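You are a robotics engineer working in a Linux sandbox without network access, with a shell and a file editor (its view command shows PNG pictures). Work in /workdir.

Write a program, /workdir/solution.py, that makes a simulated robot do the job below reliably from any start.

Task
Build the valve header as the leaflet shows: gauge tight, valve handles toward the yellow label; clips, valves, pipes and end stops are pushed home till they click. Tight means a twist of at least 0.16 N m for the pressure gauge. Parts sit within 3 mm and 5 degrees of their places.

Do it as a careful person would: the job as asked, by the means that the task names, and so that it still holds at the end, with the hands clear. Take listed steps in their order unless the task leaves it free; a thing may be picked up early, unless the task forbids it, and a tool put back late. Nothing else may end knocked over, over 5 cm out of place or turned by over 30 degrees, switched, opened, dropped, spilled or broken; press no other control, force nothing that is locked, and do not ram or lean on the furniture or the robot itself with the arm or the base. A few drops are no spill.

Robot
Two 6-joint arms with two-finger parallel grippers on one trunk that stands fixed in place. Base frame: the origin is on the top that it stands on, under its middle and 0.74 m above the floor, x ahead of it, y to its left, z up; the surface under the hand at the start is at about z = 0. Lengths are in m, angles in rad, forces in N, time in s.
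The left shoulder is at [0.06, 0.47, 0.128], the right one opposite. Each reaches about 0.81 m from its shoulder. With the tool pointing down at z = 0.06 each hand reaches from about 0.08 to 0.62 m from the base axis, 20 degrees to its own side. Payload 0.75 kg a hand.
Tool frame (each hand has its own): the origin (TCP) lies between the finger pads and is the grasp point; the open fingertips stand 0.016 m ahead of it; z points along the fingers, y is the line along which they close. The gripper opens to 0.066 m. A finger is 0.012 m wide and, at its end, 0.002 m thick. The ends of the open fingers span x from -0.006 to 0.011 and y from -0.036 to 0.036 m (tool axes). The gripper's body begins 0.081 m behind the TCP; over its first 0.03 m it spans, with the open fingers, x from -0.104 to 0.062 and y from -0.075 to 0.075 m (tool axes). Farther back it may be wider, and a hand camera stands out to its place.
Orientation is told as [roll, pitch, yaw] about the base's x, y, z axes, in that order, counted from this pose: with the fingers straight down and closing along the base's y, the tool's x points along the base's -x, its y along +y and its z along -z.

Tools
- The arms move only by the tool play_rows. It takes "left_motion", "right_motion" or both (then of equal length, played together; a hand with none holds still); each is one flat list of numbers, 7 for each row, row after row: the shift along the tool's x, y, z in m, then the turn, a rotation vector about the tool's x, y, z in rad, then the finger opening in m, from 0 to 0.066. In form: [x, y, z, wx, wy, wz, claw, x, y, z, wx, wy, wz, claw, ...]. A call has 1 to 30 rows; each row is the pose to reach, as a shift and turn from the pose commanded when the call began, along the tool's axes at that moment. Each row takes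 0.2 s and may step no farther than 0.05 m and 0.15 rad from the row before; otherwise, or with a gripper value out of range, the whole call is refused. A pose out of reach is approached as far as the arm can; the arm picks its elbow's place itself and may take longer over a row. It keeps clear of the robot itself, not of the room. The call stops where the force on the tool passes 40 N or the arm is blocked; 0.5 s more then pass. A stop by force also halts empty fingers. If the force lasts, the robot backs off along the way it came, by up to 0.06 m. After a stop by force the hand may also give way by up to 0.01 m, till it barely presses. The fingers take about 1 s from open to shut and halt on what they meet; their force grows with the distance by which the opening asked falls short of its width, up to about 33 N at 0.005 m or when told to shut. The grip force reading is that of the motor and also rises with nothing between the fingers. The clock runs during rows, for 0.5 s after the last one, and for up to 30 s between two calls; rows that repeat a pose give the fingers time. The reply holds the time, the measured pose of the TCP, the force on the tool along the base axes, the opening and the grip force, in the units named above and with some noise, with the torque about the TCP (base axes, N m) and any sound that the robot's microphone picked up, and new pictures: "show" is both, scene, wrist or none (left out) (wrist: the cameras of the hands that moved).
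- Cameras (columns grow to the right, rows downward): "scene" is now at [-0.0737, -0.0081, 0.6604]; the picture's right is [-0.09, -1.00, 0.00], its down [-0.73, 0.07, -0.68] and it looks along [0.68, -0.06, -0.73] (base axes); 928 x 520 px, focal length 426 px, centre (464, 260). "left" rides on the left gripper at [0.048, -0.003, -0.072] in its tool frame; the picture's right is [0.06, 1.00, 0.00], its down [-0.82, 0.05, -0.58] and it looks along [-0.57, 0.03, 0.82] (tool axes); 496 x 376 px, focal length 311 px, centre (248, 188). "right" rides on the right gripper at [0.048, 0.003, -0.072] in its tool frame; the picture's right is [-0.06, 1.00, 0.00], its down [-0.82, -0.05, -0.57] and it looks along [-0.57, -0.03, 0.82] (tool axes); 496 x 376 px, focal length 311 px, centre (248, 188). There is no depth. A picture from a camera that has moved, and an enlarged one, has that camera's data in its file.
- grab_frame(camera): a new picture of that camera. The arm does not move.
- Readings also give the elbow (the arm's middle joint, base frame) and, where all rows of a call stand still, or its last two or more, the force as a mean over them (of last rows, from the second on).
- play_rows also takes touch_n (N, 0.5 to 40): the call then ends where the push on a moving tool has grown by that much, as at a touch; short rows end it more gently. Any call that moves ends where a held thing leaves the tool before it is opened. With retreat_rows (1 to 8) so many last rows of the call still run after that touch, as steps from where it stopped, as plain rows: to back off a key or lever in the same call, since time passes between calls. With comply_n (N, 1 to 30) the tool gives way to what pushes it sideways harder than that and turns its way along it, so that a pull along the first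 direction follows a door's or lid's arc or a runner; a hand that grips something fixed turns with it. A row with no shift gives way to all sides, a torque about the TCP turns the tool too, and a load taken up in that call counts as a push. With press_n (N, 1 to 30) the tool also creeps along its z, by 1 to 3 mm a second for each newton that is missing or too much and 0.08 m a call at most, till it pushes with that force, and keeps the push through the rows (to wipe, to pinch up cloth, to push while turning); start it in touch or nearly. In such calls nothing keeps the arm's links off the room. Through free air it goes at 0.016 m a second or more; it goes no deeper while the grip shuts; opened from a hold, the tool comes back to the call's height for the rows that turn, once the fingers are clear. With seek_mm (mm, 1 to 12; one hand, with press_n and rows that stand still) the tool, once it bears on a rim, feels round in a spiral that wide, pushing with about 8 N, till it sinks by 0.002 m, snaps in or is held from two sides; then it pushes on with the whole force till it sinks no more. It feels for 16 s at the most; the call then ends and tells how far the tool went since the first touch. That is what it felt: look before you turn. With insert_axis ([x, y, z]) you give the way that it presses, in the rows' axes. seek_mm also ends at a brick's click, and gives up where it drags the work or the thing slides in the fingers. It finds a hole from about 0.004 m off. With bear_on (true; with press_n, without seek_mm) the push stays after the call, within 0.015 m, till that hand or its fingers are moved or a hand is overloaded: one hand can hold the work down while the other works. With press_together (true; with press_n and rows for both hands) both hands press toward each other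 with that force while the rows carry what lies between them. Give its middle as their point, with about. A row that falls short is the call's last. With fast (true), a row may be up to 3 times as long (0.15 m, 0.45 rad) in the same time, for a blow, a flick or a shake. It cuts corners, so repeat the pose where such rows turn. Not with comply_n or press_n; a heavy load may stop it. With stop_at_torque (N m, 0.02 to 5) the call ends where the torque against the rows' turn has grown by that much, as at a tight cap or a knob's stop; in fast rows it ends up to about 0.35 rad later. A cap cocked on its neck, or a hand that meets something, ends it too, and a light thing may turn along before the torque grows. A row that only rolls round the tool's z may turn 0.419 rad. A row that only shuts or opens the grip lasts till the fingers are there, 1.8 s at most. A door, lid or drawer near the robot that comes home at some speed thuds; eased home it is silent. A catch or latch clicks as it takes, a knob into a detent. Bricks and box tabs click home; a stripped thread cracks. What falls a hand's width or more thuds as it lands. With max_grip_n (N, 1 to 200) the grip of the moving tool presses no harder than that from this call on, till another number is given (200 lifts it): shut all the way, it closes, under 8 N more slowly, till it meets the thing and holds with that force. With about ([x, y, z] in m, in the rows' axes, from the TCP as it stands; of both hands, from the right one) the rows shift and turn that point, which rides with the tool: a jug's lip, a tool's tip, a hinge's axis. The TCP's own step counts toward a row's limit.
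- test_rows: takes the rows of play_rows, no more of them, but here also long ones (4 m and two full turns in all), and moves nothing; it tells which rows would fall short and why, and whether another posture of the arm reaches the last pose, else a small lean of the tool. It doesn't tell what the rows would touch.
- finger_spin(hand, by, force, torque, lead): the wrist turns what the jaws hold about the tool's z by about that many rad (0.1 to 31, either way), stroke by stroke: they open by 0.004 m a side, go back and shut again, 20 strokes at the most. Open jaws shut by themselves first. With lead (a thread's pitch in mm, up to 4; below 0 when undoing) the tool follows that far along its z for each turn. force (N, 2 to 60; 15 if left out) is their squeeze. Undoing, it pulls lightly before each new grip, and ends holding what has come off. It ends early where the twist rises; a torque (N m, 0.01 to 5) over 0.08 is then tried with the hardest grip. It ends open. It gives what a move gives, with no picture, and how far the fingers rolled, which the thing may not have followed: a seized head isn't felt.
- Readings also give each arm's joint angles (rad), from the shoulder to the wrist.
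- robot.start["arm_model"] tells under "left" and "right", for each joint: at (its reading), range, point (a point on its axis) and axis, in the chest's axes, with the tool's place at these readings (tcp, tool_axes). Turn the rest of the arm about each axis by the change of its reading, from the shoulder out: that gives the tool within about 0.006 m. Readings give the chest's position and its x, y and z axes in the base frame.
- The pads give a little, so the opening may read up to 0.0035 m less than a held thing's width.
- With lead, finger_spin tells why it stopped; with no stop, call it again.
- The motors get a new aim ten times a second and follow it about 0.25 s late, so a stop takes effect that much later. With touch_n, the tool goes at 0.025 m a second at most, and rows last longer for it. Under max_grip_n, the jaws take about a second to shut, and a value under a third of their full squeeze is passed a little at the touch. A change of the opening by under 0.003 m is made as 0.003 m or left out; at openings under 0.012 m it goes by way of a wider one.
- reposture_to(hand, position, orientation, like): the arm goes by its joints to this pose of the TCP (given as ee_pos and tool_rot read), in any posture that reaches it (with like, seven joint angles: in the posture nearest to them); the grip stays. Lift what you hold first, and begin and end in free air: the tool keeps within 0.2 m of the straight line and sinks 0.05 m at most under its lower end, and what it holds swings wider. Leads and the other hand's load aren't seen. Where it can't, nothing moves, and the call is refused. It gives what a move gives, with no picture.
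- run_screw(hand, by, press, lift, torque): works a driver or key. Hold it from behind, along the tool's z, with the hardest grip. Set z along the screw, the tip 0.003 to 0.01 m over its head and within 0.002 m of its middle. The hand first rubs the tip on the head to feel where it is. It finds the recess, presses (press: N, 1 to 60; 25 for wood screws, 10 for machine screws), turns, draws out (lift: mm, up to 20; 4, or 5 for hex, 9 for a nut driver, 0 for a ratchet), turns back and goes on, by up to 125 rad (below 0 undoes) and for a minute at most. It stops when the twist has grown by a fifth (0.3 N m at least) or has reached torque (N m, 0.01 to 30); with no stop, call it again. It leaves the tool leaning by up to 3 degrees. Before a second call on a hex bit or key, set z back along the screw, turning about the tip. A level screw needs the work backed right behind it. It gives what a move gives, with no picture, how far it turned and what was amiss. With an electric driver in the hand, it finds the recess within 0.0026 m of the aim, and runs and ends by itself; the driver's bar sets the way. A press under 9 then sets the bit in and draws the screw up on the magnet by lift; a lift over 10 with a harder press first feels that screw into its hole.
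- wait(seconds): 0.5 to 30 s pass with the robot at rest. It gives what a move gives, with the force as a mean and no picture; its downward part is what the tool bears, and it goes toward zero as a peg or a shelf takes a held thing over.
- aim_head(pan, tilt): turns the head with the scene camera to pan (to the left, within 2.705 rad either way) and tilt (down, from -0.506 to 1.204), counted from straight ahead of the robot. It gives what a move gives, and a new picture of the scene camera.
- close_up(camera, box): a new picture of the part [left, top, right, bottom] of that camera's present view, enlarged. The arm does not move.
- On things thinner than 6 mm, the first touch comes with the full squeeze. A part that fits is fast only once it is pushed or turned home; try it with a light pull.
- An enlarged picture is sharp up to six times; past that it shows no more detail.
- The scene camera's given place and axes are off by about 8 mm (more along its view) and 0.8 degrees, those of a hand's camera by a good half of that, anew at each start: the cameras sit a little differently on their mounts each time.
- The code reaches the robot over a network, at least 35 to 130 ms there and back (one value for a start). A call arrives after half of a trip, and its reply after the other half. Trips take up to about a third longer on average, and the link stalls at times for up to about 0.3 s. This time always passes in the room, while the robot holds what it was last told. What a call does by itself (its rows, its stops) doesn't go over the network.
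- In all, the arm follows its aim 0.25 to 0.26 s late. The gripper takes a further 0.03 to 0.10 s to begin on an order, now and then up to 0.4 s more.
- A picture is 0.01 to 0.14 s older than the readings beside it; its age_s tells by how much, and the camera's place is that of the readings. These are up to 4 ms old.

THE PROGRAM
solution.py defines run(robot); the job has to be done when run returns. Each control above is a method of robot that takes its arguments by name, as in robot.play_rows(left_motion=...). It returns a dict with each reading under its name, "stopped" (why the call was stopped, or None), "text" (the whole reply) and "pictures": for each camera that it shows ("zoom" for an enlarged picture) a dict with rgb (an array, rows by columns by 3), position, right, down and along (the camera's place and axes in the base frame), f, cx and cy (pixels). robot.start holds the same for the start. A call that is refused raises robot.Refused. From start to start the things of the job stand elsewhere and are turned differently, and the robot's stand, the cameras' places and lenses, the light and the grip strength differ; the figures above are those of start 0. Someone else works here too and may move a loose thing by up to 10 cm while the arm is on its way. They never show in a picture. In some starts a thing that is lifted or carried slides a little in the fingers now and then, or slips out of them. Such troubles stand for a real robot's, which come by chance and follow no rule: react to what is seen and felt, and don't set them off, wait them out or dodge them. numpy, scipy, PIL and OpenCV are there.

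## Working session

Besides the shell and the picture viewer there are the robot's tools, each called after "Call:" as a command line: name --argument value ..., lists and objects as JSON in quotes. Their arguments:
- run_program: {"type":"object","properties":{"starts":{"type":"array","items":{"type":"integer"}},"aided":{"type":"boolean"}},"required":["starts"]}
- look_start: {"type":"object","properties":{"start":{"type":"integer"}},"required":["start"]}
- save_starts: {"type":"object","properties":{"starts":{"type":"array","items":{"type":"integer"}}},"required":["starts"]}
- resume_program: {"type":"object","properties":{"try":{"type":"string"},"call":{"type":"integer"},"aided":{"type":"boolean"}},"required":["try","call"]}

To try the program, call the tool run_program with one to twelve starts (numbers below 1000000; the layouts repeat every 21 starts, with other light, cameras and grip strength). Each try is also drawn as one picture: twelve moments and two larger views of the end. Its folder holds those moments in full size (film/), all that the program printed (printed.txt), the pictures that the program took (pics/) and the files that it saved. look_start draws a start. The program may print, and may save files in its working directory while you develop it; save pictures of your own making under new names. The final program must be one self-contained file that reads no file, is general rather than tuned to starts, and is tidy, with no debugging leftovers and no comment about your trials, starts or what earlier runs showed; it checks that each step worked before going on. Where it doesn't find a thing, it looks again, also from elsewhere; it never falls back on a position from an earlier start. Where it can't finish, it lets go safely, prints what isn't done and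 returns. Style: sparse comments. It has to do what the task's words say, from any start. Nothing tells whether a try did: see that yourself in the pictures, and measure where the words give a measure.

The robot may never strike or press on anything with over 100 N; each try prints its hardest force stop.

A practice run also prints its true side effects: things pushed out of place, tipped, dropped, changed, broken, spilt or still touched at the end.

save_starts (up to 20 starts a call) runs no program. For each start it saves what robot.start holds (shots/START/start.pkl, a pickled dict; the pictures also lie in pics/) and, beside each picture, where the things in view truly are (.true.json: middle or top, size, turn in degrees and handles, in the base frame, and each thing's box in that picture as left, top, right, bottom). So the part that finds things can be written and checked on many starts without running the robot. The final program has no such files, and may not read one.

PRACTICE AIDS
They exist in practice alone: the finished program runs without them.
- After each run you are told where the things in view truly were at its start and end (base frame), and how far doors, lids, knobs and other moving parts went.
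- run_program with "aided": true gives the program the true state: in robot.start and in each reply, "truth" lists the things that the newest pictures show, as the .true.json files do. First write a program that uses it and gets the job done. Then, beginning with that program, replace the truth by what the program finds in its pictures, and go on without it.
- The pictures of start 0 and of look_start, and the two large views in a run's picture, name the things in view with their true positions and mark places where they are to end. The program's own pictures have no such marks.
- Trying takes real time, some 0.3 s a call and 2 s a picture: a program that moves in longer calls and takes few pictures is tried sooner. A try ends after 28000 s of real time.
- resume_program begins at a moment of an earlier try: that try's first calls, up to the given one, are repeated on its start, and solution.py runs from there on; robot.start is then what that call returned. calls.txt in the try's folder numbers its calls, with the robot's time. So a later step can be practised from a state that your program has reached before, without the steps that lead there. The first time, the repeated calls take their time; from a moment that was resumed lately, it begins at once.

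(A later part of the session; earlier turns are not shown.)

```bash
cd /workdir; cat src/h_eyes.py
```

```text
# ---------------------------------------------------------------- looking

# how far a held part may have slid (mm), swung and rolled (degrees), and by how much better it then has to fit
SWAYS = [(2, .1, 0, 1), (2.5, 6, 0, 1.08), (5, 14, 0, 1.17), (8, 25, 0, 1.25)] + [(3, 4, a, 1.25) for a in (-10, 10, -22, 22)]


class Eyes:
    """Keeps the bench and the hands' true poses up to date from pictures."""

    def __init__(self, robot, bench, hands):
        self.robot, self.bench, self.hands = robot, bench, hands
        self.gain, self.fix = 1., np.eye(4)

    def arms(self):
        return join([hand.shape() for hand in self.hands])

    def scene(self, around, radius):
        view = View(enlarge(self.robot, 'scene', self.wide.T, self.wide, around, radius, 6), self.gain)
        view.T = self.fix @ view.told
        return view

    def tiles(self, x=450., y=230.):
        return [self.scene(np.array([x, side * y, 20]), 165) for side in (1, -1)]

    def find_bench(self):
        """Finds the mount and what stands about, and by them how the scene camera sits."""
        bench, mount = self.bench, Part('mount', MOUNT, (0, 0, 16), (Z,))
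        mount.stuffs = [WHITE]
        for pan, tilt in ((0, .85), (0, .8), (.08, .9), (-.08, .85)):
            picture = self.robot.aim_head(pan=pan, tilt=tilt)['pictures']['scene']
            self.wide, self.fix = View(picture), np.eye(4)
            self.gain = white_balance(self.scene(MIDDLE, 120).raw)
            self.wide, tiles = View(picture, self.gain), self.tiles()
            score, T = Search(self.wide, Bench(), mount).find()
            if T is not None:
                T = pose([T[0, 3], T[1, 3], BOARD_TOP], frame(Z, T[:3, 0] * np.sign(T[0, 0])))
                fit = Fit([self.wide], BOARD + MOUNT, T, leeway(8, 1.5))
                fit = Fit(tiles, BOARD + MOUNT, fit.T, leeway(3, .3))
                if fit.score > .25:
                    break
        else:
            raise Trouble('the mount is not to be seen')
        bench.board = bench.mount = pose([*fit.T[:2, 3], BOARD_TOP], frame(Z, fit.T[:3, 0]))
        self.fix = bench.board @ inv(fit.T)
        for view in tiles + [self.wide]:
            view.T = self.fix @ view.told
        stands = [Fit([self.wide], LEAFLET, pose([x, y, 0]), leeway([12, 12, .5], [.1, .1, 3]), tries=200)
                  for x in (165, 195) for y in range(-120, 181, 25)]
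        bench.clutter = [LEAFLET.at(max(stands, key=lambda f: f.score).T)]
        score, T = Search(self.wide, bench, Part('tray', TRAY, (0, 0, 13), (Z,))).find()
        if score > .25:
            bench.clutter.append(TRAY.at(T))
        for colour, x in HOLDER_X.items():
            bench[colour + ' pipe'].T = bench.board @ pose([x, 235, 0])
        self.survey(tiles)

    def spot(self, view, part, hidden, T, enough):
        """Looks for a part in a hand's view, first where it is thought to be; None if it is not there."""
        search = Search(view, self.bench, part, hidden, part.centre(T))
        found = [search.polish(A, 3) for A in search.variants(T)]
        edges, score, T = max(((search.explained(A), s, A) for s, A in found), key=lambda f: f[1] + f[0] / 20)
        if score < enough:
            better, A = search.find()
            if A is not None and better > score + .12 * (unlike(part, A, T) > 1) and search.explained(A) > edges:
                score, T = better, A
        return T if score > .25 or edges > 9 else None

    def ends(self, view, part, T, hidden):
        """The pose T as the twin nearest to the known one; a valve's ends are told by its collars and handle."""
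        twins = [np.eye(4), LOOKALIKE[part.kind]] if part.kind in LOOKALIKE else part.twins
        if part.T is None:
            part.lead = 0.
        else:
            T = max(T @ np.array(twins), key=lambda A: np.trace(A[:3, :3].T @ part.T[:3, :3]))
        if part.kind != 'valve':
            return T
        others = self.bench.shape(part).near(part.centre(T), 90) + hidden
        S = leeway([1, 1, .3], [1.5, 1.5, 2])
        fits = [Fit([view], part.shape, T @ A, S, others, part.middle, tries=150) for A in twins]
        lead = part.lead + fits[0].score - fits[1].score
        part.lead = abs(lead)
        return fits[lead < 0].T

    def note(self, part, T, eye):
        raised = part.foot(T) > RAISED or part.kind == 'pipe' and abs(T[2, 2]) > .9
        part.T = T if raised else self.bench.settled(part, T, part.centre(T) - eye)

    def survey(self, tiles=None):
        """Looks for all loose parts with the scene camera."""
        tiles, hidden = tiles or self.tiles(), self.arms()
        loose = [p for p in self.bench.parts if not p.home and all(hand.held is not p for hand in self.hands)]
        for part in loose:
            if part.T is not None and part.foot(part.T) < RAISED:
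                view = min(tiles, key=lambda v: norm(v.project(part.centre()) - v.size / 2))
                search = Search(view, self.bench, part, hidden)
                if search.visible(part.T) > .5 and search.polish(part.T)[0] < FOUND:
                    part.forget()
        for part in loose:
            if part.T is None:
                part.hints = [part.last] * (part.last is not None) + self.scan(tiles, part, hidden)
                self.inspect(part, part.hints)
        lost = [part for part in loose if part.T is None]
        corners = lost and self.tiles(290., 370.)
        for part in lost:
            hints = self.scan(corners, part, hidden)
            self.inspect(part, hints)
            part.hints += hints[:1]

    def scan(self, views, part, hidden):
        found = [f for view in views for f in Search(view, self.bench, part, hidden).candidates() if f[0] > .2]
        return [T for _, T in sorted(found, key=lambda f: -f[0])[:3]]

    def inspect(self, part, poses, hand=None):
        """Close looks at where a part may be, from the head or from a hand."""
        look, hidden = (hand.view, self.carried(hand)) if hand else (self.scene, self.arms())
        found = [(FOUND, None, None)]
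        for T in poses:
            view = look(part.centre(T), part.radius + 25)
            search = Search(view, self.bench, part, hidden, part.centre(T))
            score, T = surest([search.polish(T, 3), search.find()])
            if score > SURE or score > FOUND and all(norm(part.centre(T) - p) > 25 for p in part.missed):
                found.append((score, T, view))
            if score > SURE:
                break
        _, T, view = surest(found)
        if T is not None:
            self.note(part, self.ends(view, part, T, hidden), view.eye)

    def seated(self, part):
        """Whether the head sees a part sit straight where it was put; if not, it is taken as it lies, or as lost."""
        spot, arms = part.centre(), self.arms()
        view = self.scene(spot, part.radius + 30)
        around = self.bench.shape(part).near(spot, part.radius + 60)
        sight = Fit([view], around, np.eye(4), leeway(1.5, .1), arms + part.shape.at(part.T), spot, tries=250)
        view.T = inv(sight.T) @ view.T
        S = leeway([.4, 1.5, 2], [1, .5, .1]) if part.kind == 'header' else leeway([1, 1, 3], [7, 7, 5])
        fit = Fit([view], part.shape, part.T, S, arms + around, part.middle, tries=500)
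        if fit.score < .22:
            return part.forget()
        if fit.T[2, 2] < np.cos((1.5 if part.kind == 'header' else 10) * DEG) or fit.T[2, 3] > part.T[2, 3] + 7:
            part.T = fit.T
            return False
        if part.kind == 'header':
            part.T = shifted(part.T, np.clip(fit.T[1, 3] - part.T[1, 3], -2.5, 2.5) * Y)
        return True

    def leans(self):
        """Sees how the fitted valves, with all that is on them, lean in their play."""
        spot, arms = apply(self.bench['header'].T, [0, SPIGOT_Y['white'], 70]), self.arms()
        view = self.scene(spot, 85)
        around = self.bench.shape().near(spot, 110)
        sight = Fit([view], around.only(around.stuff != WOOD), np.eye(4), leeway([1.5, 1.5, 4], .6, view.T), arms, spot, tries=250)
        view.T = inv(sight.T) @ view.T
        for colour in COLOURS:
            stack = [p for p in self.bench.parts if p.home and p.colour == colour]
            fit = Fit([view], join([p.shape.at(p.T) for p in stack]), np.eye(4), leeway(.25, [1.5, 1.5, .1]),
                      arms + self.bench.shape(*stack).near(spot, 110), self.bench[colour + ' valve'].T[:3, 3], tries=250)
            for part in stack if fit.score > .25 else ():
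                part.T = fit.T @ part.T

    def facing(self, hand, valve):
        """Sees from a hand which way a fitted valve faces."""
        self.locate(hand)
        view, hidden = hand.view(valve.centre(), valve.radius), self.carried(hand) + self.bench.shape(valve).near(valve.centre(), 90)
        T = Fit([view], valve.shape, valve.T, leeway(1.2, [1, 1, .1]), hidden, tries=200).T
        valve.T = pose(valve.T[:3, 3], frame(Z, self.handle(view, valve, T, hidden)[:3, 0]))

    def carried(self, hand):
        shape = finger_shape(hand.width).at(hand.pose())
        return shape + (hand.held and hand.held.shape.at(hand.pose() @ inv(hand.grip)))

    def locate(self, hand, view=None, without=None):
        """Corrects the hand's pose by what its camera shows of the bench."""
        view = view or hand.view()
        T, S = hand.pose(), hand.leeway()
        view.T = T @ hand.lens
        world = self.bench.shape(hand.held, without).near(T[:3, 3], 450)
        rough = np.abs(S[:3]).max() > 4
        fits = [Fit([view], world, np.eye(4), S, self.carried(hand), T[:3, 3], tries=1200 if rough else 400) for _ in range(1 + 2 * rough)]
        fit = max(fits, key=lambda f: f.score)
        if fit.score > .2 and fit.count > 40:
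            hand.correct(inv(fit.T) @ T, 4 * fit.cov + np.diag([.3] * 3 + [.1 * DEG] * 3) ** 2)
            view.T = hand.pose() @ hand.lens
        return view

    def calibrate(self, hand, shots):
        """From pictures with joint angles and openings: how the camera sits on the hand, then the arm's errors."""
        hand.gain = white_balance(np.concatenate([picture['rgb'] for picture, _, _ in shots]))
        views = [View(picture, hand.gain) for picture, _, _ in shots]
        fingers = [finger_shape(width, False) for _, _, width in shots]
        for view in views:
            view.T = lens(hand.side)
        shifts = [Fit([view], shape, np.eye(4), leeway(5, .2)).T[:3, 3] for view, shape in zip(views, fingers)]
        T, S = pose(np.median(shifts, 0)), leeway(1.5, .3)
        for view, shape in zip(views, fingers):
            fit = Fit([view], shape, T, S, search=False)
            T, S = fit.T, np.linalg.cholesky(2 * fit.cov)
        hand.lens, hand.wide = inv(T) @ lens(hand.side), views[0]
        now = hand.q, hand.width
        for view, (_, hand.q, hand.width) in zip(views, shots):
            self.locate(hand, view)
        hand.q, hand.width = now

    def refit_grip(self, hand, views, sways=SWAYS):
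        """Finds how the held part sits in the fingers; that it has turned there is believed only where it shows well."""
        part, T = hand.held, hand.pose()
        others = hand.shape() + self.bench.shape(part).near(T[:3, 3], 120)
        pad, fits = apply(hand.grip, PAD), []
        rolls = hand.width < {'header': 20, 'valve': 27}.get(part.kind, 0)
        for shift, spin, roll, toll in sways:
            if roll and (not rolls or surest(fits)[1].score > .35):
                break
            S = leeway([shift, .6, shift], [4 if roll else 1.5, spin, 4 if roll else 1.5], T)
            fit = Fit(views, part.shape, T @ inv(hand.grip) @ turn(roll * DEG * Z, pad), S, others, pad)
            fits.append(((fit.explained + 12) / toll ** (3 if part.kind == 'clip' and hand.width > 40 else 1), fit))
            if fit.score > .5:
                break
        _, fit = surest(fits)
        if fit.score > .15:
            hand.grip = inv(fit.T) @ T
        return fit

    def handle(self, view, valve, T, hidden):
        """The valve's pose T, turned about its axis to where the handle shows."""
        shape, others = handle_shape(COLOURS[valve.colour]), hidden + valve.shape.only(valve.shape.c[:, 0] < 5).at(T)
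        fits = [Fit([view], shape, T @ turn(a * DEG * Z), leeway(.2, [.1, .1, 2], T), others, 31 * Z, False) for a in range(-15, 16, 3)]
        turns = np.array([gap(T, fit.T)[1] @ T[:3, 2] for fit in fits])
        merit = np.array([fit.score for fit in fits]) - .4 * turns ** 2
        return T @ turn(turns[merit.argmax()] * (merit.max() > .08) * Z)

    def check_grip(self, hand):
        part = hand.held
        return self.refit_grip(hand, [hand.view(part.centre(hand.pose() @ inv(hand.grip)), part.radius + 8)]).score

    def held_pose(self, hand, spot, reach):
        """The held part's pose against what lies within reach of a spot, seen from the hand and from the head."""
        part = hand.held
        target = self.bench.shape(part).near(spot, reach + 30)
        target = target.only(target.stuff != WOOD)
        near, far = hand.view(spot + 6 * Z, max(reach, 45)), self.scene(spot + 15 * Z, reach + 20)
        aim = Fit([near], target, np.eye(4), leeway(1.2, .3), self.carried(hand), spot, tries=250)
        off, cov = (aim.T, 2 * aim.cov) if aim.score > .2 else (np.eye(4), aim.S @ aim.S.T)
        arms = hand.other.shape() + hand.shape(inv(off) @ hand.pose())
        sight = Fit([far], target, np.eye(4), leeway(1.5, .1), arms + part.shape.at(hand.pose() @ inv(hand.grip)), spot, tries=250)
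        far.T = off @ inv(sight.T) @ far.T
        self.refit_grip(hand, [near] + [far] * (sight.score > .2))
        grip = self.refit_grip(hand, [near], [(1, .1, 0, 1)])
        if part.kind == 'valve':
            hand.grip = inv(self.handle(near, part, hand.pose() @ inv(hand.grip), grip.others)) @ hand.pose()
        T = hand.pose() @ inv(hand.grip)
        if sight.score > .2:
            cov = cov + moved_cov(grip.cov, spot - grip.about) * 2 + np.diag([.3] * 3 + [.3 * DEG] * 3) ** 2
            fit = Fit([far], part.shape, T, np.linalg.cholesky(cov), (arms + target).at(off), apply(inv(T), spot), tries=250)
            if fit.score > .2:
                T = fit.T
        return inv(off) @ T, grip.score
```

```bash
cd /workdir; cat src/i_job.py
```

```text
# ---------------------------------------------------------------- the job

ORDER = ['header', 'first clip', 'second clip', 'gauge', 'blue valve', 'white valve', 'red valve',
         'red pipe', 'white pipe', 'blue pipe', 'red stop', 'white stop', 'blue stop']
SEAT = {'header': 43.5, 'clip': 44.5, 'gauge': 18.5, 'valve': 16.5, 'pipe': 43.5, 'stop': 69.5}
SUNK = {'header': 4.5, 'clip': 4.8, 'gauge': 3.3, 'valve': 11., 'pipe': 11., 'stop': 11.}
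HOVER, TAPS = 6., 9


class Job:
    def __init__(self, robot):
        self.robot, self.bench = robot, Bench()
        self.hands = [Hand(robot, side) for side in (LEFT, RIGHT)]
        self.hands[0].other, self.hands[1].other = self.hands[::-1]
        self.eyes = Eyes(robot, self.bench, self.hands)
        self.current = None

    def travel(self, hand, T, opening=None):
        q, room = hand.solve(T)
        if room < -.05:
            raise Trouble('out of reach')
        obstacles = self.bench.shape(hand.held) + hand.other.shape()
        hand.follow(route(hand, q, obstacles, hand.width if opening is None else opening), opening)

    def park(self, hand):
        if not hand.parked():
            self.travel(hand, park_pose(hand.side))

    def prepare(self):
        for hand in self.hands:
            hand.rest_at(inverse(hand.side, park_pose(hand.side))[0])
        self.eyes.find_bench()
        middle = self.bench.mount[:3, 3]
        for hand in self.hands:
            shots, s = [], hand.side
            for at, lean, yaw, opening in (((-60, -120, 200), (0, 0), 0, OPEN), ((-10, -40, 170), (.1, .5), .9, 44),
                                           ((0, -130, 150), (.4, .4), -.3, 28)):
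                R = frame([lean[0], lean[1] * s, -1], -heading(yaw * s))
                self.travel(hand, pose(middle + np.array(at) * [1, s, 1], R), opening)
                shots.append((self.robot.grab_frame(camera=hand.name)['pictures'][hand.name], hand.q, hand.width))
            self.eyes.calibrate(hand, shots)
            self.park(hand)

    def goals(self, part):
        bench = self.bench
        if part.kind == 'header':
            return [bench.mount @ pose(SEAT['header'] * Z)]
        if part.kind == 'clip':
            places = [bench.mount @ pose([0, y, SEAT['clip']]) for y in (-SADDLE_Y, SADDLE_Y)]
            return [T for T in places if not any(p.kind == 'clip' and p.home and norm((p.T - T)[:3, 3]) < 20 for p in bench.parts)]
        header = bench['header'].T
        if part.kind == 'gauge':
            return [header @ pose([0, STUD_Y, SEAT['gauge']])]
        kinds = ['valve', 'pipe', 'stop']
        return [header @ pose([0, SPIGOT_Y[part.colour], sum(SEAT[k] for k in kinds[:kinds.index(part.kind) + 1])])]

    def planner(self, part):
        """The plan for the part that is being fitted; any other is only set aside."""
        if part is self.current:
            goals = self.goals(part)
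        else:
            foot = np.r_[part.centre()[:2], apply(part.T, part.skin)[:, 2].min()]
            goals = [shifted(part.T, spot - foot) for spot in free_spots(self.bench, part) if norm(spot - foot) > 70]
        return Planner(self.bench, self.hands, part, goals, [goals[0] @ FLIP] * (part.kind == 'header'))

    def choose(self, part):
        """The plan for the part, or for a loose neighbour without which it is much easier to take."""
        plan = self.planner(part).pick()
        options = [(plan.cost, plan)]
        loose = [p for p in self.bench.parts if p is not part and not p.home and p.T is not None and plan.cost > HARD]
        skin = apply(part.T, part.skin)
        for rank, other in enumerate(sorted(loose, key=lambda p: p.shape.at(p.T).distance(skin).min())[:3]):
            aside, T = self.planner(other).pick(), other.T
            other.T = None
            options.append((REGRIP + aside.cost + min(self.planner(part).pick().cost, 90 + 10 * rank), aside))
            other.T = T
        cost, plan = min(options, key=lambda option: option[0])
        if not np.isfinite(cost):
            raise Trouble(f'the {part.name} cannot be taken as it lies')
        return plan

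    def opening(self, hand, tool, width, part):
        """How wide the fingers can open round a part without touching its neighbours."""
        q = hand.solve(np.array([tool @ pose(-back * Z) for back in (0, 10, 25)]))[0]
        others = self.bench.shape(part)
        choices = np.minimum(width + np.linspace(SPARE, SNUG, 3), OPEN)
        return max(choices, key=lambda w: clearance(others, hand.points(q, w), RADII + WARY, 1).min() + w / 6)

    def take(self, plan):
        hand, part = plan.hand, plan.part
        self.park(hand.other)
        part.failed.append((hand.side, part.T @ plan.grip))
        self.grasp(hand, part, plan.grip, plan.width)
        return hand

    def drag(self, plan):
        hand = self.take(plan)
        hand.follow(hand.solve(np.array([shifted(hand.pose(), v) for v in plan.way]))[0])
        self.release(hand)
        plan.part.failed = []
        self.clear()

    def pick(self, plan):
        hand, part = self.take(plan), plan.part
        self.raise_part(hand)
        self.check_hold(hand)
        hand.firm, part.failed, part.used = plan.firm, [], part.used + [(hand.side, plan.grip)]
        return hand

    def sight(self, hand, part, enough):
        """Makes sure, by the hand camera, of how a loose part lies."""
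        eyes, view = self.eyes, hand.view(part.centre(), part.radius + 12)
        T = eyes.spot(view, part, eyes.carried(hand), part.T, enough)
        if T is None:
            part.missed.append(part.centre())
            part.forget()
            raise Trouble(f'the {part.name} is not to be seen')
        before, part.T = part.T, eyes.ends(view, part, T, eyes.carried(hand))
        if unlike(part, before, part.T) > 1:
            raise Trouble(f'the {part.name} does not lie as thought')

    def grasp(self, hand, part, G, width):
        self.travel(hand, part.T @ G @ pose(-BACK * Z), self.opening(hand, part.T @ G, width, part))
        for back in (BACK, 22):
            if back < BACK:
                hand.slide(part.T @ G @ pose(-back * Z), 15)
            self.eyes.locate(hand, without=None if part.home else part)
            if not part.home:
                self.sight(hand, part, .75 if back == BACK else .35)
        if hand.reach(part.T @ G, 8, 2) > 5:
            raise Trouble(f'the fingers do not get round the {part.name}')
        hand.jaws(0)
        skew = part.kind == 'clip' and abs(G[1, 1]) > .7
        if not (20 if skew else width) - 3.5 < hand.width + 1.2 < width + 3.5:
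            raise Trouble(f'the grip on the {part.name} missed')
        hand.held, hand.grip, hand.span = part, inv(part.T) @ hand.pose(), hand.width
        hand.grip = hand.grip @ pose((inv(hand.grip) @ G)[1, 3] * Y)
        if skew and hand.width < 23:
            hand.grip = turn(swing(hand.grip[:3, 1], G[1, 1] * Y), apply(hand.grip, PAD)) @ hand.grip

    def check_hold(self, hand):
        if hand.width < hand.span - 8:
            hand.lose()
        if hand.held is None:
            raise Trouble('it slipped out of the fingers')
        self.eyes.check_grip(hand)

    def raise_part(self, hand):
        """Lifts the gripped part; if it stays down, lets go of it and trusts the arm with less."""
        part, T = hand.held, hand.pose()
        hand.load = part.weight
        if not hand.lift(lift_of(part)) and hand.held is not None:
            if part.weight > HEAVY:
                hand.strength = max(535., min(hand.strength, hand.strain(hand.q)) - 10)
            hand.trim[:] = 0
            hand.slide(T, 4)
            self.release(hand)
            raise Trouble('it does not come up')

    def release(self, hand, T=None):
        part = hand.held
        part.T = hand.pose() @ inv(hand.grip) if T is None else T
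        hand.held, hand.load = None, 0.
        hand.jaws(self.opening(hand, hand.pose(), hand.width + 1.5, part))
        self.withdraw(hand)

    def withdraw(self, hand):
        """Draws the open fingers back from what lies between them."""
        T = hand.pose()
        back, inward = -T[:3, 2], unit((shoulder(hand.side) - T[:3, 3]) * [1, 1, 0])
        for v in (BACK * back, 35 * back, 30 * back + 15 * inward, 30 * Z, 20 * back):
            if hand.can_slide(shifted(T, v)):
                hand.slide(shifted(T, v), 10)
                break
        if hand.astray:
            hand.rest_at(hand.q)

    def bring_over(self, hand, T):
        self.travel(hand, T @ hand.grip)
        self.check_hold(hand)
        self.eyes.locate(hand)

    def put_down(self, hand, T):
        if hand.held.foot(T) > RAISED:
            self.enter(hand, T)
            return self.release(hand, T)
        self.bring_over(hand, shifted(T, lift_of(hand.held) * Z))
        hand.slide(shifted(T, 6 * Z) @ hand.grip, 10)
        hand.slide(shifted(T, -3 * Z) @ hand.grip, 1.5, learn=False)
        hand.bear(0)
        self.release(hand)

    def align(self, hand, goal, height):
        """Brings the held part to a height over its goal; returns the tool's pose for the goal."""
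        part = hand.held
        want = shifted(goal, height * Z)
        tool = want @ hand.grip
        for _ in range(3):
            hand.slide(tool, 6)
            T, _ = self.eyes.held_pose(hand, want[:3, 3], 150 if part.kind == 'header' else 35)
            if part.round:
                want = pose(want[:3, 3], frame(want[:3, 2], T[:3, 0]))
            v, w = gap(T, want)
            tool = want @ inv(T) @ hand.pose()
            if norm(v[:2]) < 1.3 and abs(v[2]) < 3 and norm(w) < 1.5 * DEG:
                break
        return shifted(tool, -height * Z)

    def feel(self, hand, tool):
        """Taps the held part on the rim of its seat, each time where the seat most likely is, till it sinks in."""
        part, kind = hand.held, hand.held.kind
        depth, slack = DEPTH[kind], {'header': (1.2, 9, 1), 'clip': (1.4, 1.1, 1)}.get(kind, (1, 1, 1))
        where = lambda: ((hand.pose() - tool) @ inv(hand.grip))[:3, 3]
        spots = np.mgrid[-4:4.1:.4, -4:4.1:.4, :1].reshape(3, -1).T
        fits = lambda at, within: np.exp(-np.sum(((spots - at[..., None, :] * [1, 1, 0]) / within) ** 2, -1))
        odds, drift, top = fits(np.zeros(3), 2.2), np.zeros(3), depth + 4
        for _ in range(TAPS // 2 if part.round else TAPS):
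            aim = spots[(fits(spots, slack) @ odds).argmax()]
            low = shifted(tool, aim - drift + (depth - 7) * Z)
            hand.tap(low, tool[2, 3] + top, 4.5 * part.round)
            at = where()
            if kind == 'clip' and at[2] > depth - 3:
                hand.wriggle(low, (low @ inv(hand.grip))[:3, 3])
            if where()[2] < depth - 3:
                return True
            odds *= 1 - .9 * fits(at, slack)
            if kind == 'clip':
                between_ribs = fits(at, (1.6, 99, 1))
                odds *= .2 + (between_ribs if at[2] < depth + 1.5 else 1 - between_ribs)
            drift += np.clip((at - aim) * [.4, .4, 0], -.5, .5)
            top = (hand.pose() - tool)[2, 3] + 3.5

    def sway(self, colour, p):
        """How far the leaning stack of a colour has taken a point aside."""
        for part in self.bench.parts:
            if part.home and part.colour:
                part.T = self.goals(part)[0]
        valve = self.bench[colour + ' valve']
        own = apply(inv(valve.T), p)
        self.eyes.leans()
        return (apply(valve.T, own) - p) * [1, 1, 0]

    def enter(self, hand, goal):
        """Lowers the held part into its seat; returns the tool's pose for the goal."""
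        part = hand.held
        for _ in range(6 if part.round else 3):
            aside = self.sway(part.colour, goal[:3, 3] + DEPTH[part.kind] * Z) if part.round else 0 * Z
            self.bring_over(hand, shifted(goal, aside + lift_of(part) * Z))
            tool = self.align(hand, shifted(goal, aside), DEPTH[part.kind] + HOVER)
            height = lambda: (hand.pose() - tool)[2, 3]
            if self.feel(hand, tool):
                hand.slide(shifted(hand.pose(), -(height() + 1) * Z), 2.5, learn=False)
                if height() < SUNK[part.kind]:
                    return shifted(tool, -aside)
            hand.slide(shifted(hand.pose(), (lift_of(part) - height()) * Z), 4)
            if part.round:
                hand.rise(30)
        raise Trouble('it does not go in')

    def push(self, hand, lowest):
        """Pushes down ever harder till something snaps, or till the tool has sunk too far."""
        force = 7.
        for reading in (23, 30, 34, 37, 42, None):
            if 'snap' in hand.heard or hand.pose()[2, 3] < lowest or hand.bear(force) or reading is None:
                break
            force += np.clip((reading - hand.force[2]) / 1.45, 1.5, 10)
        hand.bear(0)
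        return 'snap' in hand.heard

    def press(self, part):
        """Presses a part home with the tips of the shut fingers."""
        top = apply(part.T, part.skin)[:, 2].max()
        tip = np.r_[part.T[:2, 3], top]
        turns = [rot(lean * DEG * heading(a)) @ rot(yaw * Z) @ DOWN for lean in (0, 10, 20)
                 for a in np.arange(0, 2 * PI, PI / 4 if lean else 7) for yaw in np.arange(0, 2 * PI, PI / 6)]
        tools = np.array([pose(tip - R @ TIP, R) for R in turns])
        planner = self.planner(part)
        cost = np.array([planner.rate(h, tools, np.full(len(tools), -SNUG), True, purpose=LIFT) for h in self.hands]) + 8 * (1 + tools[:, 2, 2])
        if not np.isfinite(cost.min()):
            return False
        h, i = np.unravel_index(cost.argmin(), cost.shape)
        hand, tool = self.hands[h], tools[i]
        hand.heard = ''
        self.park(hand.other)
        self.travel(hand, shifted(tool, 22 * Z), 0)
        self.eyes.locate(hand)
        hand.reach(shifted(tool, 5 * Z), 5)
        hand.slide(shifted(tool, -5 * Z), 1.5, learn=False)
        part.home = self.push(hand, tool[2, 3] - 16)
        self.withdraw(hand)
        return part.home

    def screw(self, part):
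        """Turns the gauge tight in half turns, holding it from above by its faces or by its rim."""
        planner, pinches, options = self.planner(part), ((22.5, 42, 1), (50, 45, 0)), []
        for hand, lean, side, (width, z, along) in itertools.product(self.hands, (0, 3, 6, 9), (-1, 1), pinches):
            pinch = apply(part.T, [.8, 0, z])
            outward = unit((pinch - shoulder(hand.side)) * [1, 1, 0])
            R = frame(np.tan(lean * DEG) * outward - Z, side * part.T[:3, along])
            tool = pose(pinch - R[:, 2] * PAD[2], R)
            q, room = hand.solve(np.array([tool @ turn(a * Z) for a in np.linspace(0, PI, 9)]))
            if room.min() > .1 and np.abs(np.diff(q, axis=0)).max() < 1:
                cost = planner.rate(hand, tool[None], np.array([OPEN]), True, purpose=LIFT)[0]
                options.append((cost + lean / 2 + width / 10, hand, tool, width))
        cost, hand, tool, width = min(options, key=lambda o: o[0], default=(np.inf,) * 4)
        if not np.isfinite(cost):
            raise Trouble('no grip to turn it with')
        self.park(hand.other)
        self.grasp(hand, part, inv(part.T) @ tool, width)
        hand.held = None
        for stroke in range(10):
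            hand.bear(2)
            start = hand.q[5]
            twist = hand.twist(PI)
            part.T = part.T @ turn(-abs(hand.q[5] - start) * Z) @ pose(-.75 * Z)
            hand.bear(0)
            hand.jaws(OPEN)
            if twist > TIGHT:
                break
            hand.send([hand.aim @ turn(-PI * Z)])
            hand.jaws(0)
        part.home = twist > TIGHT
        self.withdraw(hand)
        return part.home

    def fit_part(self, hand, goal):
        part = hand.held
        hand.heard, hand.firm = '', False
        tool = self.enter(hand, goal)
        part.home = part.kind not in ('header', 'gauge') and self.push(hand, tool[2, 3] - 4)
        part.set_in = 0 if part.home else 4 if part.kind == 'gauge' else 2
        if part.round:
            self.centre(hand, tool)
        self.release(hand, goal)

    def centre(self, hand, tool):
        """Takes the tool sideways over a pose, and with it the stack that it holds."""
        for _ in range(2):
            v = (tool - hand.pose())[:3, 3] * [1, 1, 0]
            if norm(v) > .8:
                hand.slide(shifted(hand.pose(), v), .7, learn=False)

    def upright(self, stop):
        """Whether a finished stack stands straight; if not, it is set right by its end stop."""
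        goal = self.goals(stop)[0]
        if norm(self.sway(stop.colour, stop.centre(goal))) < 2.2:
            return True
        hand = self.take_fitted(stop)
        self.centre(hand, pose(goal[:3, 3], stop.T[:3, :3]) @ hand.grip)
        self.release(hand, goal)
        self.park(hand)

    def square(self, valve):
        """Whether a fitted valve's handle faces the label; if not, the valve is turned on its spigot."""
        goal, hand = self.goals(valve)[0], self.overlook(valve.centre(), 140)
        self.eyes.facing(hand, valve)
        off = gap(valve.T, goal)[1]
        if norm(off) < 3 * DEG:
            return True
        hand = self.take_fitted(valve)
        hand.slide(turn(off, goal[:3, 3]) @ hand.pose(), 3, learn=False)
        self.release(hand, goal)

    def take_fitted(self, part):
        plan = self.planner(part).pick()
        if not np.isfinite(plan.cost):
            raise Trouble('there is no room to take hold of it')
        return self.take(plan)

    def fasten(self, part):
        """Works on a part that sits in its place but is not fast yet; in the end it is taken out again."""
        part.set_in -= 1
        for hand in self.hands:
            self.park(hand)
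        if not self.eyes.seated(part):
            part.set_in = 0
            raise Trouble('it does not sit in its place')
        part.home = part.kind == 'header' or (self.screw if part.kind == 'gauge' else self.press)(part)
        if not part.home:
            if not part.set_in and part.kind == 'valve':
                part.T, part.lead = part.T @ UPEND['valve'], 0.
            raise Trouble('it is not fast')

    def advance(self, part):
        """Takes the part one step on: to its place, or to where it can be taken anew."""
        hand = next((h for h in self.hands if h.held is not None), None)
        if hand is None:
            if part.T is None:
                self.search(part)
            if part.set_in and part.foot(part.T) > RAISED:
                return self.fasten(part)
            part.set_in = 0
            plan = self.choose(part)
            if plan.way is not None:
                return self.drag(plan)
            hand = self.pick(plan)
        T, twin, final = self.planner(hand.held).put(hand, hand.firm)
        hand.grip = twin @ hand.grip
        (self.fit_part if final and hand.held is part else self.put_down)(hand, T)

    def overlook(self, p, height=240):
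        """Brings a hand camera as straight over a point as it will go."""
        hand = self.hands[int(p[1] < 0)]
        self.park(hand.other)
        aside = np.c_[RNG.normal(size=(600, 2)) * 110, RNG.uniform(height, height + 90, 600)]
        tools = np.array([pose(p + v, frame(-v, RNG.normal(size=3))) for v in aside]) @ inv(hand.lens)
        q, room = hand.solve(tools)
        free = (room > .2) & (clearance(self.bench.shape(), hand.points(q, OPEN), RADII + WARY) > 20)
        cost = np.linalg.norm(aside[:, :2], axis=1) + 30 * np.abs(q - hand.q).max(1)
        self.travel(hand, tools[np.where(free, cost, np.inf).argmin()], OPEN)
        return hand

    def search(self, part):
        """Looks for a part that the head does not see with the hand cameras."""
        places = [np.array([x, side * y, 20.]) for side in (1, -1) for y in (130, 390) for x in (580, 380)]
        for p in [part.centre(T) for T in part.hints] + places:
            hand = self.overlook(p)
            self.eyes.inspect(part, self.eyes.scan([self.eyes.locate(hand)], part, self.eyes.carried(hand)), hand)
            if part.T is not None:
                return
        part.missed = []
        raise Trouble(f'the {part.name} is not to be found')

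    def clear(self):
        """Takes the empty hands out of the way and looks at the bench."""
        for hand in self.hands:
            if hand.held is None:
                self.park(hand)
        self.eyes.survey()

    def recover(self):
        for hand in self.hands:
            if hand.width < hand.span - 8:
                hand.lose()
            if hand.held is not None and not hand.load:
                self.release(hand)
            if hand.held is not None:
                try:
                    return hand.rise(25 if hand.pose()[2, 3] < 250 else 2)
                except Trouble:
                    hand.held and self.release(hand)
            if hand.astray or clearance(self.bench.shape(), hand.points(hand.q[None], hand.width), RADII)[0] < 12:
                hand.jaws(hand.width + SPARE)
                self.withdraw(hand)
        self.clear()

    def install(self, part):
        if not part.home:
            self.advance(part)
        if part.home:
            self.clear()
        return part.home

    def persist(self, step, name, times):
        """Repeats a step on a part till it is done, and sets things in order after each fault."""
        self.current, fault = self.bench[name], False
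        for _ in range(times):
            try:
                if fault:
                    fault = False
                    self.recover()
                if step(self.current):
                    return
            except Exception as why:
                print(f'{name}: {why}')
                fault = True
        raise Trouble(f'the {name} is not in its place')

    def give_up(self):
        """Sets down whatever is held and takes the hands away."""
        self.current = None
        for hand in self.hands:
            try:
                if hand.held is not None:
                    T, twin, _ = self.planner(hand.held).put(hand, True)
                    hand.grip = twin @ hand.grip
                    self.put_down(hand, T)
                self.park(hand)
            except (Trouble, self.robot.Refused) as why:
                print(f'{hand.name} hand: {why}')


def run(robot):
    job = Job(robot)
    try:
        job.prepare()
        for name in ORDER:
            job.persist(job.install, name, 20)
            if 'valve' in name:
                job.persist(job.square, name, 6)
        for name in ORDER[-3:]:
            job.persist(job.upright, name, 4)
        print('The valve header is built.')
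    except (Trouble, robot.Refused) as why:
        job.give_up()
        print(f'Not done: {why}. Not fitted:', ', '.join(name for name in ORDER if not job.bench[name].home) or 'nothing')
```

```bash
cd /workdir; cat src/a_geom.py src/b_parts.py
```

```text
"""Builds the valve header. Lengths are in mm, poses are 4 x 4 matrices."""
import itertools
from collections import namedtuple

import cv2
import numpy as np
from scipy.optimize import linprog
from scipy.sparse.csgraph import dijkstra
from scipy.spatial.distance import cdist
from scipy.spatial.transform import Rotation

PI = np.pi
DEG = PI / 180
X, Y, Z = np.eye(3)
RNG = np.random.default_rng(0)


# ---------------------------------------------------------------- geometry

def unit(v):
    return v / (np.linalg.norm(v, axis=-1, keepdims=True) + 1e-12)


def norm(v):
    return float(np.linalg.norm(v))


def rot(w):
    a = norm(w)
    if a < 1e-12:
        return np.eye(3)
    x, y, z = np.asarray(w) / a
    k = np.array([[0, -z, y], [z, 0, -x], [-y, x, 0]])
    return np.eye(3) + np.sin(a) * k + (1 - np.cos(a)) * k @ k


def rotvec(R):
    return Rotation.from_matrix(R[:3, :3]).as_rotvec()


def pose(p=(0, 0, 0), R=None):
    T = np.eye(4)
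    T[:3, 3] = p
    if R is not None:
        T[:3, :3] = R
    return T


def turn(w, about=(0, 0, 0)):
    R = rot(w)
    return pose(about - R @ about, R)


def inv(T):
    return pose(-T[:3, :3].T @ T[:3, 3], T[:3, :3].T)


def apply(T, P):
    return np.asarray(P, float) @ T[:3, :3].T + T[:3, 3]


def shifted(T, v):
    return pose(T[:3, 3] + v, T[:3, :3])


def gap(A, B):
    """Shift and turn, in base axes, that lead from A to B."""
    return B[:3, 3] - A[:3, 3], rotvec(B[:3, :3] @ A[:3, :3].T)


def nudged(T, v, w):
    return pose(T[:3, 3] + v, rot(w) @ T[:3, :3])


def blend(A, B, s):
    v, w = gap(A, B)
    return nudged(A, s * v, s * w)


def angle(a, b):
    return float(np.arccos(np.clip(unit(a) @ unit(b), -1, 1)))


def swing(a, b):
    """The least turn that takes direction a to direction b."""
    return unit(np.cross(a, b)) * angle(a, b)


def frame(z, x):
    z = unit(np.asarray(z, float))
    y = unit(np.cross(z, x))
    return np.c_[np.cross(y, z), y, z]


def heading(a):
    return np.array([np.cos(a), np.sin(a), 0])


# ---------------------------------------------------------------- solids

RED, BLUE, WHITE, BRASS, COPPER, BLACK, GREY, WOOD, PLAIN = range(9)
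BOX, ROD, RING = range(3)


def box(x, y, z, stuff):
    lim = np.array([a if np.ndim(a) else (-a, a) for a in (x, y, z)], float)
    lim.sort(axis=1)
    return BOX, np.eye(3), lim.mean(1), np.diff(lim)[:, 0] / 2, stuff


def slab(a, b, across, wide, thick, stuff):
    """A box from a to b that reaches by wide toward across; thick is its span along the third axis."""
    a, b = np.array(a, float), np.array(b, float)
    R = frame(b - a, across)
    _, _, c, half, _ = box((0, wide), thick, (0, norm(b - a)), stuff)
    return BOX, R, a + R @ c, half, stuff


def rod(r, z0, z1, stuff, at=(0, 0, 0), axis=Z, kind=ROD):
    R = frame(axis, Y if abs(axis[1]) < .9 else X)
    return kind, R, at + axis * (z0 + z1) / 2, np.array([r, r, abs(z1 - z0) / 2]), stuff


def ring(r, z, stuff, **place):
    """A circle that shows in pictures but has no body."""
    return rod(r, z, z, stuff, kind=RING, **place)


class Shape:
    """A set of boxes and cylinders."""

    def __init__(self, solids=(), arrays=None):
        self.arrays = arrays or [np.array(a) for a in zip(*solids)]
        self.kind, self.R, self.c, self.half, self.stuff = self.arrays
        self.marks = None

    def at(self, T):
        out = Shape(arrays=[self.kind, T[:3, :3] @ self.R, apply(T, self.c), self.half, self.stuff])
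        out.marks = self.creases()
        return out

    def only(self, keep):
        return Shape(arrays=[a[keep] for a in self.arrays])

    def __add__(self, other):
        if other is None:
            return self
        return Shape(arrays=[np.concatenate(p) for p in zip(self.arrays, other.arrays)])

    def local(self, P):
        return (P[None] - self.c[:, None]) @ self.R

    def distance(self, P):
        """Signed distance of each point from each solid."""
        L = self.local(P)
        q = np.abs(L) - self.half[:, None]
        k = self.kind != BOX
        q[k, :, 0] = np.hypot(L[k, :, 0], L[k, :, 1]) - self.half[k, :1]
        q[k, :, 1] = -1e3
        d = np.sqrt((np.maximum(q, 0) ** 2).sum(-1)) + np.minimum(q.max(-1), 0)
        d[self.kind == RING] = 1e3
        return d

    def cast(self, eye, P, shrink=0.):
        """First solid on each ray from eye through P, and where (1 is at P)."""
        o = self.local(eye[None]).astype(np.float32)
        d = ((P - eye) @ self.R + 1e-9).astype(np.float32)
        h = np.maximum(self.half - shrink, 1e-3)[:, None].astype(np.float32)
        a, b = (-h - o) / d, (h - o) / d
        lo, hi = np.minimum(a, b), np.maximum(a, b)
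        t0 = np.maximum(np.maximum(lo[..., 0], lo[..., 1]), lo[..., 2])
        t1 = np.minimum(np.minimum(hi[..., 0], hi[..., 1]), hi[..., 2])
        k = self.kind == ROD
        o, d = o[k], d[k]
        A = d[..., 0] ** 2 + d[..., 1] ** 2
        mid = -(o[..., 0] * d[..., 0] + o[..., 1] * d[..., 1]) / A
        room = h[k, :, 0] ** 2 - (o[..., 0] * d[..., 1] - o[..., 1] * d[..., 0]) ** 2 / A
        span = np.where(room > 0, np.sqrt(np.abs(room) / A), -1)
        t0[k], t1[k] = np.maximum(t0[k], mid - span), np.minimum(t1[k], mid + span)
        t0[(t0 > t1) | (t0 < 0) | (self.kind == RING)[:, None]] = np.inf
        first = t0.argmin(0)
        return first, t0[first, np.arange(len(P))]

    def creases(self):
        """Points on the box edges and cylinder rims: solid, place in it, direction."""
        if self.marks is None:
            out = [(np.zeros(0, int), np.zeros((0, 3)), np.zeros((0, 3)))]
            for k, (kind, h) in enumerate(zip(self.kind, self.half)):
                if kind == BOX:
                    for axis, s, t in itertools.product(range(3), (-1, 1), (-1, 1)):
                        u = np.roll([[v, s, t] for v in spread(h[axis])], axis, 1)
                        out.append((np.full(len(u), k), u, np.tile(np.eye(3)[axis], (len(u), 1))))
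                    continue
                a = np.linspace(0, 2 * PI, int(np.clip(h[0] * 3, 16, 56)), endpoint=False)
                for s in (-1, 1)[:1 + (kind == ROD)]:
                    out.append((np.full(len(a), k), np.c_[np.cos(a), np.sin(a), 0 * a + s],
                                np.c_[-np.sin(a), np.cos(a), 0 * a]))
            self.marks = [np.concatenate(a) for a in zip(*out)]
        return self.marks

    def outline(self, eye):
        """The creases and the cylinders' flanks as seen from eye."""
        out = [self.creases()]
        for k in np.flatnonzero(self.kind == ROD):
            o = (eye - self.c[k]) @ self.R[k]
            ratio = self.half[k, 0] / (np.hypot(o[0], o[1]) + 1e-9)
            if ratio < 1:
                v = spread(self.half[k, 2])
                for a in np.arctan2(o[1], o[0]) + np.arccos(ratio) * np.array([-1, 1]):
                    out.append((np.full(len(v), k), heading(a) + np.outer(v, Z), np.tile(Z, (len(v), 1))))
        return [np.concatenate(a) for a in zip(*out)]

    def near(self, p, reach):
        return self.only(self.distance(np.asarray(p, float)[None])[:, 0] < reach)

    def hulls(self):
        a = (np.arange(12) + .5) * PI / 6
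        u = np.array([np.c_[np.cos(a), np.sin(a), 0 * a + s] for s in (-1, 1)]).reshape(1, -1, 3)
        u = np.where(self.kind[:, None, None] == BOX, np.sign(u), u)
        return self.c[:, None] + (u * self.half[:, None]) @ self.R.transpose(0, 2, 1)

    def points(self, k, u):
        return self.c[k] + np.einsum('nij,nj->ni', self.R[k], u * self.half[k])


def spread(half):
    n = int(np.clip(half if half < 16 else 12 + half / 4, 1, 50))
    return (np.arange(n) * 2 + 1) / n - 1


def join(shapes):
    shapes = [s for s in shapes if s is not None]
    return Shape(arrays=[np.concatenate(a) for a in zip(*(s.arrays for s in shapes))]) if shapes else None


# ---------------------------------------------------------------- the parts

BOARD_TOP, RAISED = 14., 36.
BOARD_X, BOARD_Y = (-105., 225.), 350.
COLOURS = {'blue': BLUE, 'white': WHITE, 'red': RED}
HOLDER_X = {'blue': -55., 'white': 20., 'red': 95.}
SPIGOT_Y = {'blue': 32., 'white': -23., 'red': -78.}
STUD_Y, SADDLE_Y = 86.3, 125.3


def board_shape():
    s = [box(BOARD_X, BOARD_Y, (-BOARD_TOP, 0), WOOD), rod(5, 0, 8, WOOD, np.array([175., 310, 0]))]
    for a in (-1, 1):
        s += [box((56 * a, 68 * a), 30, (0, 8.5), WOOD), box(30, (171 * a, 183 * a), (0, 8.5), WOOD)]
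    for x in HOLDER_X.values():
        s += [rod(7, 0, 11, WOOD, np.array([x, -235, 0])), rod(15, 0, 17, WOOD, np.array([x, 235, 0]))]
    return Shape(s)


def mount_shape():
    s = [box(55, 170, (0, 16), WHITE), box((31, 51), 65, (15, 16.1), BRASS)]
    for y in (-SADDLE_Y, SADDLE_Y):
        span = (y - 12.3, y + 12.3)
        s.append(box(22.6, span, (16, 28), BLACK))
        for a in (-1, 1):
            s += [box((13.5 * a, 19.9 * a), span, (28, 53.5), BLACK), box((15.5 * a, 19.4 * a), span, (52.5, 55.5), BLACK)]
            s += [box((19.9 * a, 22.6 * a), (y + 10.6 * b, y + 12.3 * b), (28, 50.5), BLACK) for b in (-1, 1)]
    return Shape(s)


def header_shape():
    s = [box(12.7, 140, 12.7, BRASS), rod(11.7, -168, -150, BRASS, axis=Y), rod(6.9, 12.7, 24.5, BRASS, STUD_Y * Y)]
    for a in (-1, 1):
        s += [box(16, (140 * a, 149 * a), 14.8, BRASS), box(14.8, (140 * a, 149 * a), 16, BRASS),
              box(14.8, (145 * a, 150 * a), 14.8, BRASS)]
    for y in SPIGOT_Y.values():
        s += [rod(10.3, 12.7, 16, BRASS, y * Y), rod(7.9, 16, 32, COPPER, y * Y), rod(6.9, 31, 33, COPPER, y * Y)]
    return Shape(s)


def clip_shape():
    return Shape([box(22.35, 9.8, (13, 18.5), GREY)] + [box((20 * a, 22.8 * a), 9.8, (0, 13), GREY) for a in (-1, 1)])


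def gauge_shape():
    return Shape([rod(10.7, 0, 15.5, BRASS), rod(5.4, 15.5, 21, BRASS), rod(25, -8.5, 12, BLACK, 45 * Z, X),
                  rod(23, -10.5, -8, BLACK, 45 * Z, X), rod(23, 11, 12.2, PLAIN, 45 * Z, X)])


def valve_shape(c):
    return Shape([rod(12, .7, 16.8, c), rod(11.3, 0, 1, c), rod(11.3, 16.8, 43.8, BRASS), rod(12, 43.8, 61.3, c),
                  rod(11.3, 61, 62, c), rod(4.8, 10, 19, BRASS, 30 * Z, X), box((18.3, 25), 5.1, (12.6, 47.2), c),
                  ring(7.8, 0, c), ring(7.8, 62, c)])


def handle_shape(c):
    """The valve's handle with its rounded edges."""
    edges = [rod(2, 18, 24.2, c, np.array([0, y, z]), X) for y in (-3, 3) for z in (15, 45)]
    return Shape([rod(4.6, 10, 18, BRASS, 30 * Z, X), box((17.1, 25.1), 3.3, (14.5, 45.5), c), box((18, 24.2), 5, (15, 45), c)] + edges)


def pipe_shape(c):
    return Shape([rod(8, 0, 85, c), ring(5.7, 0, c), ring(5.7, 85, c)])


def stop_shape(c):
    return Shape([rod(12, .5, 3.5, c), rod(12, 3.5, 7.8, PLAIN), rod(12, 7.8, 16, c), rod(12, 16, 19.8, c),
                  rod(10, 19.8, 22, c), ring(8, .5, c)])


def leaflet_shape():
    return Shape([slab([95, 0, 8], [-55, 0, 265], X, -3, (-210, 210), WHITE), box((-97, 90), 210, (0, 4), PLAIN)])


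def tray_shape():
    walls = [box(*spans, (0, 26), RED) for a in (-1, 1) for spans in (((56 * a, 60 * a), 60), (60, (56 * a, 60 * a)))]
    return Shape([box(60, 60, (0, 3), RED)] + walls)


BOARD, MOUNT, LEAFLET, TRAY = board_shape(), mount_shape(), leaflet_shape(), tray_shape()
FLIP = turn(PI * Z)
UPEND = {'valve': turn(PI * X, 31 * Z), 'pipe': turn(PI * X, 42.5 * Z)}
LOOKALIKE = {'valve': UPEND['valve'], 'gauge': turn(PI * Z, .4 * X)}


class Part:
    """A loose thing: its shape, the ways it can lie (ups), and the turns that leave it looking the same (twins)."""

    def __init__(self, name, shape, middle, ups, twins=(), colour=None):
        self.name, self.shape, self.middle, self.colour = name, shape, np.array(middle, float), colour
        self.kind = name.split()[-1]
        self.weight = {'header': 5.3, 'gauge': .7, 'valve': .4}.get(self.kind, .1)
        self.round = self.kind in ('pipe', 'stop')
        self.twins = np.array([np.eye(4)] + list(twins))
        self.stuffs = [s for s in np.unique(shape.stuff) if s < WOOD]
        P = np.concatenate([shape.points(*shape.outline(d * 1e4)[:2]) for d in (X, Y, X + Y, X - Y)])
        tips = (P @ np.r_[np.eye(3), -np.eye(3)].T).argmax(0)
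        self.skin = P[np.r_[np.unique(np.round(P / 3.5), axis=0, return_index=True)[1], tips]]
        self.radius = np.linalg.norm(self.skin - self.middle, axis=1).max()
        self.rests = []
        for up in ups:
            R = frame(up, Z if abs(up[2]) < .9 else X).T
            self.rests.append(pose(np.r_[-(R @ self.middle)[:2], -(P @ R[2]).min()], R))
        self.T, self.last, self.hints, self.missed = None, None, [], []
        self.home, self.set_in, self.lead = False, 0, 0.
        self.used, self.failed = [], []

    def forget(self):
        self.last, self.T = self.last if self.T is None else self.T, None

    def foot(self, T):
        return apply(T, self.skin)[:, 2].min()

    def lean(self, T):
        """The turn that takes a pose to the nearest way of lying on a level top."""
        turns = np.r_[self.twins, [LOOKALIKE.get(self.kind, np.eye(4))]]
        ups = np.concatenate([(rest @ turns)[:, 2, :3] for rest in self.rests]) @ T[:3, :3].T
        return swing(ups[ups[:, 2].argmax()], Z)

    def centre(self, T=None):
        return apply(self.T if T is None else T, self.middle)

    def lying(self, step, both_ends=False):
        """Its poses on a level top, with the middle over the origin."""
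        out = []
        upended = [rest @ UPEND[self.kind] for rest in self.rests if both_ends and self.kind == 'valve']
        for rest in self.rests + upended:
            whole = step if self.round and abs(rest[2, 2]) > .9 else 180 if self.kind == 'clip' and rest[2, 2] else 360
            out += [turn(a * DEG * Z) @ rest for a in np.arange(0, whole, step)]
        return out


def make_parts():
    spins = [turn(a * DEG * Z) for a in range(15, 360, 15)]
    upended = [UPEND['pipe'] @ A for A in [np.eye(4)] + spins]
    parts = [Part('header', header_shape(), (0, -3, 0), (Z, X, -X))]
    for colour, c in COLOURS.items():
        parts.append(Part(colour + ' pipe', pipe_shape(c), 42.5 * Z, (Z, X), spins + upended, colour))
    for colour, c in COLOURS.items():
        parts.append(Part(colour + ' valve', valve_shape(c), (2, 0, 31), ((-.28, .96, 0), Z), (), colour))
    parts.append(Part('gauge', gauge_shape(), 38 * Z, (Z, X, -X)))
    for which in ('first', 'second'):
        parts.append(Part(which + ' clip', clip_shape(), 12 * Z, (Z, -Z, Y, X), [FLIP]))
    for colour, c in COLOURS.items():
        parts.append(Part(colour + ' stop', stop_shape(c), 11 * Z, (Z, -Z, X), spins, colour))
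    return parts
```

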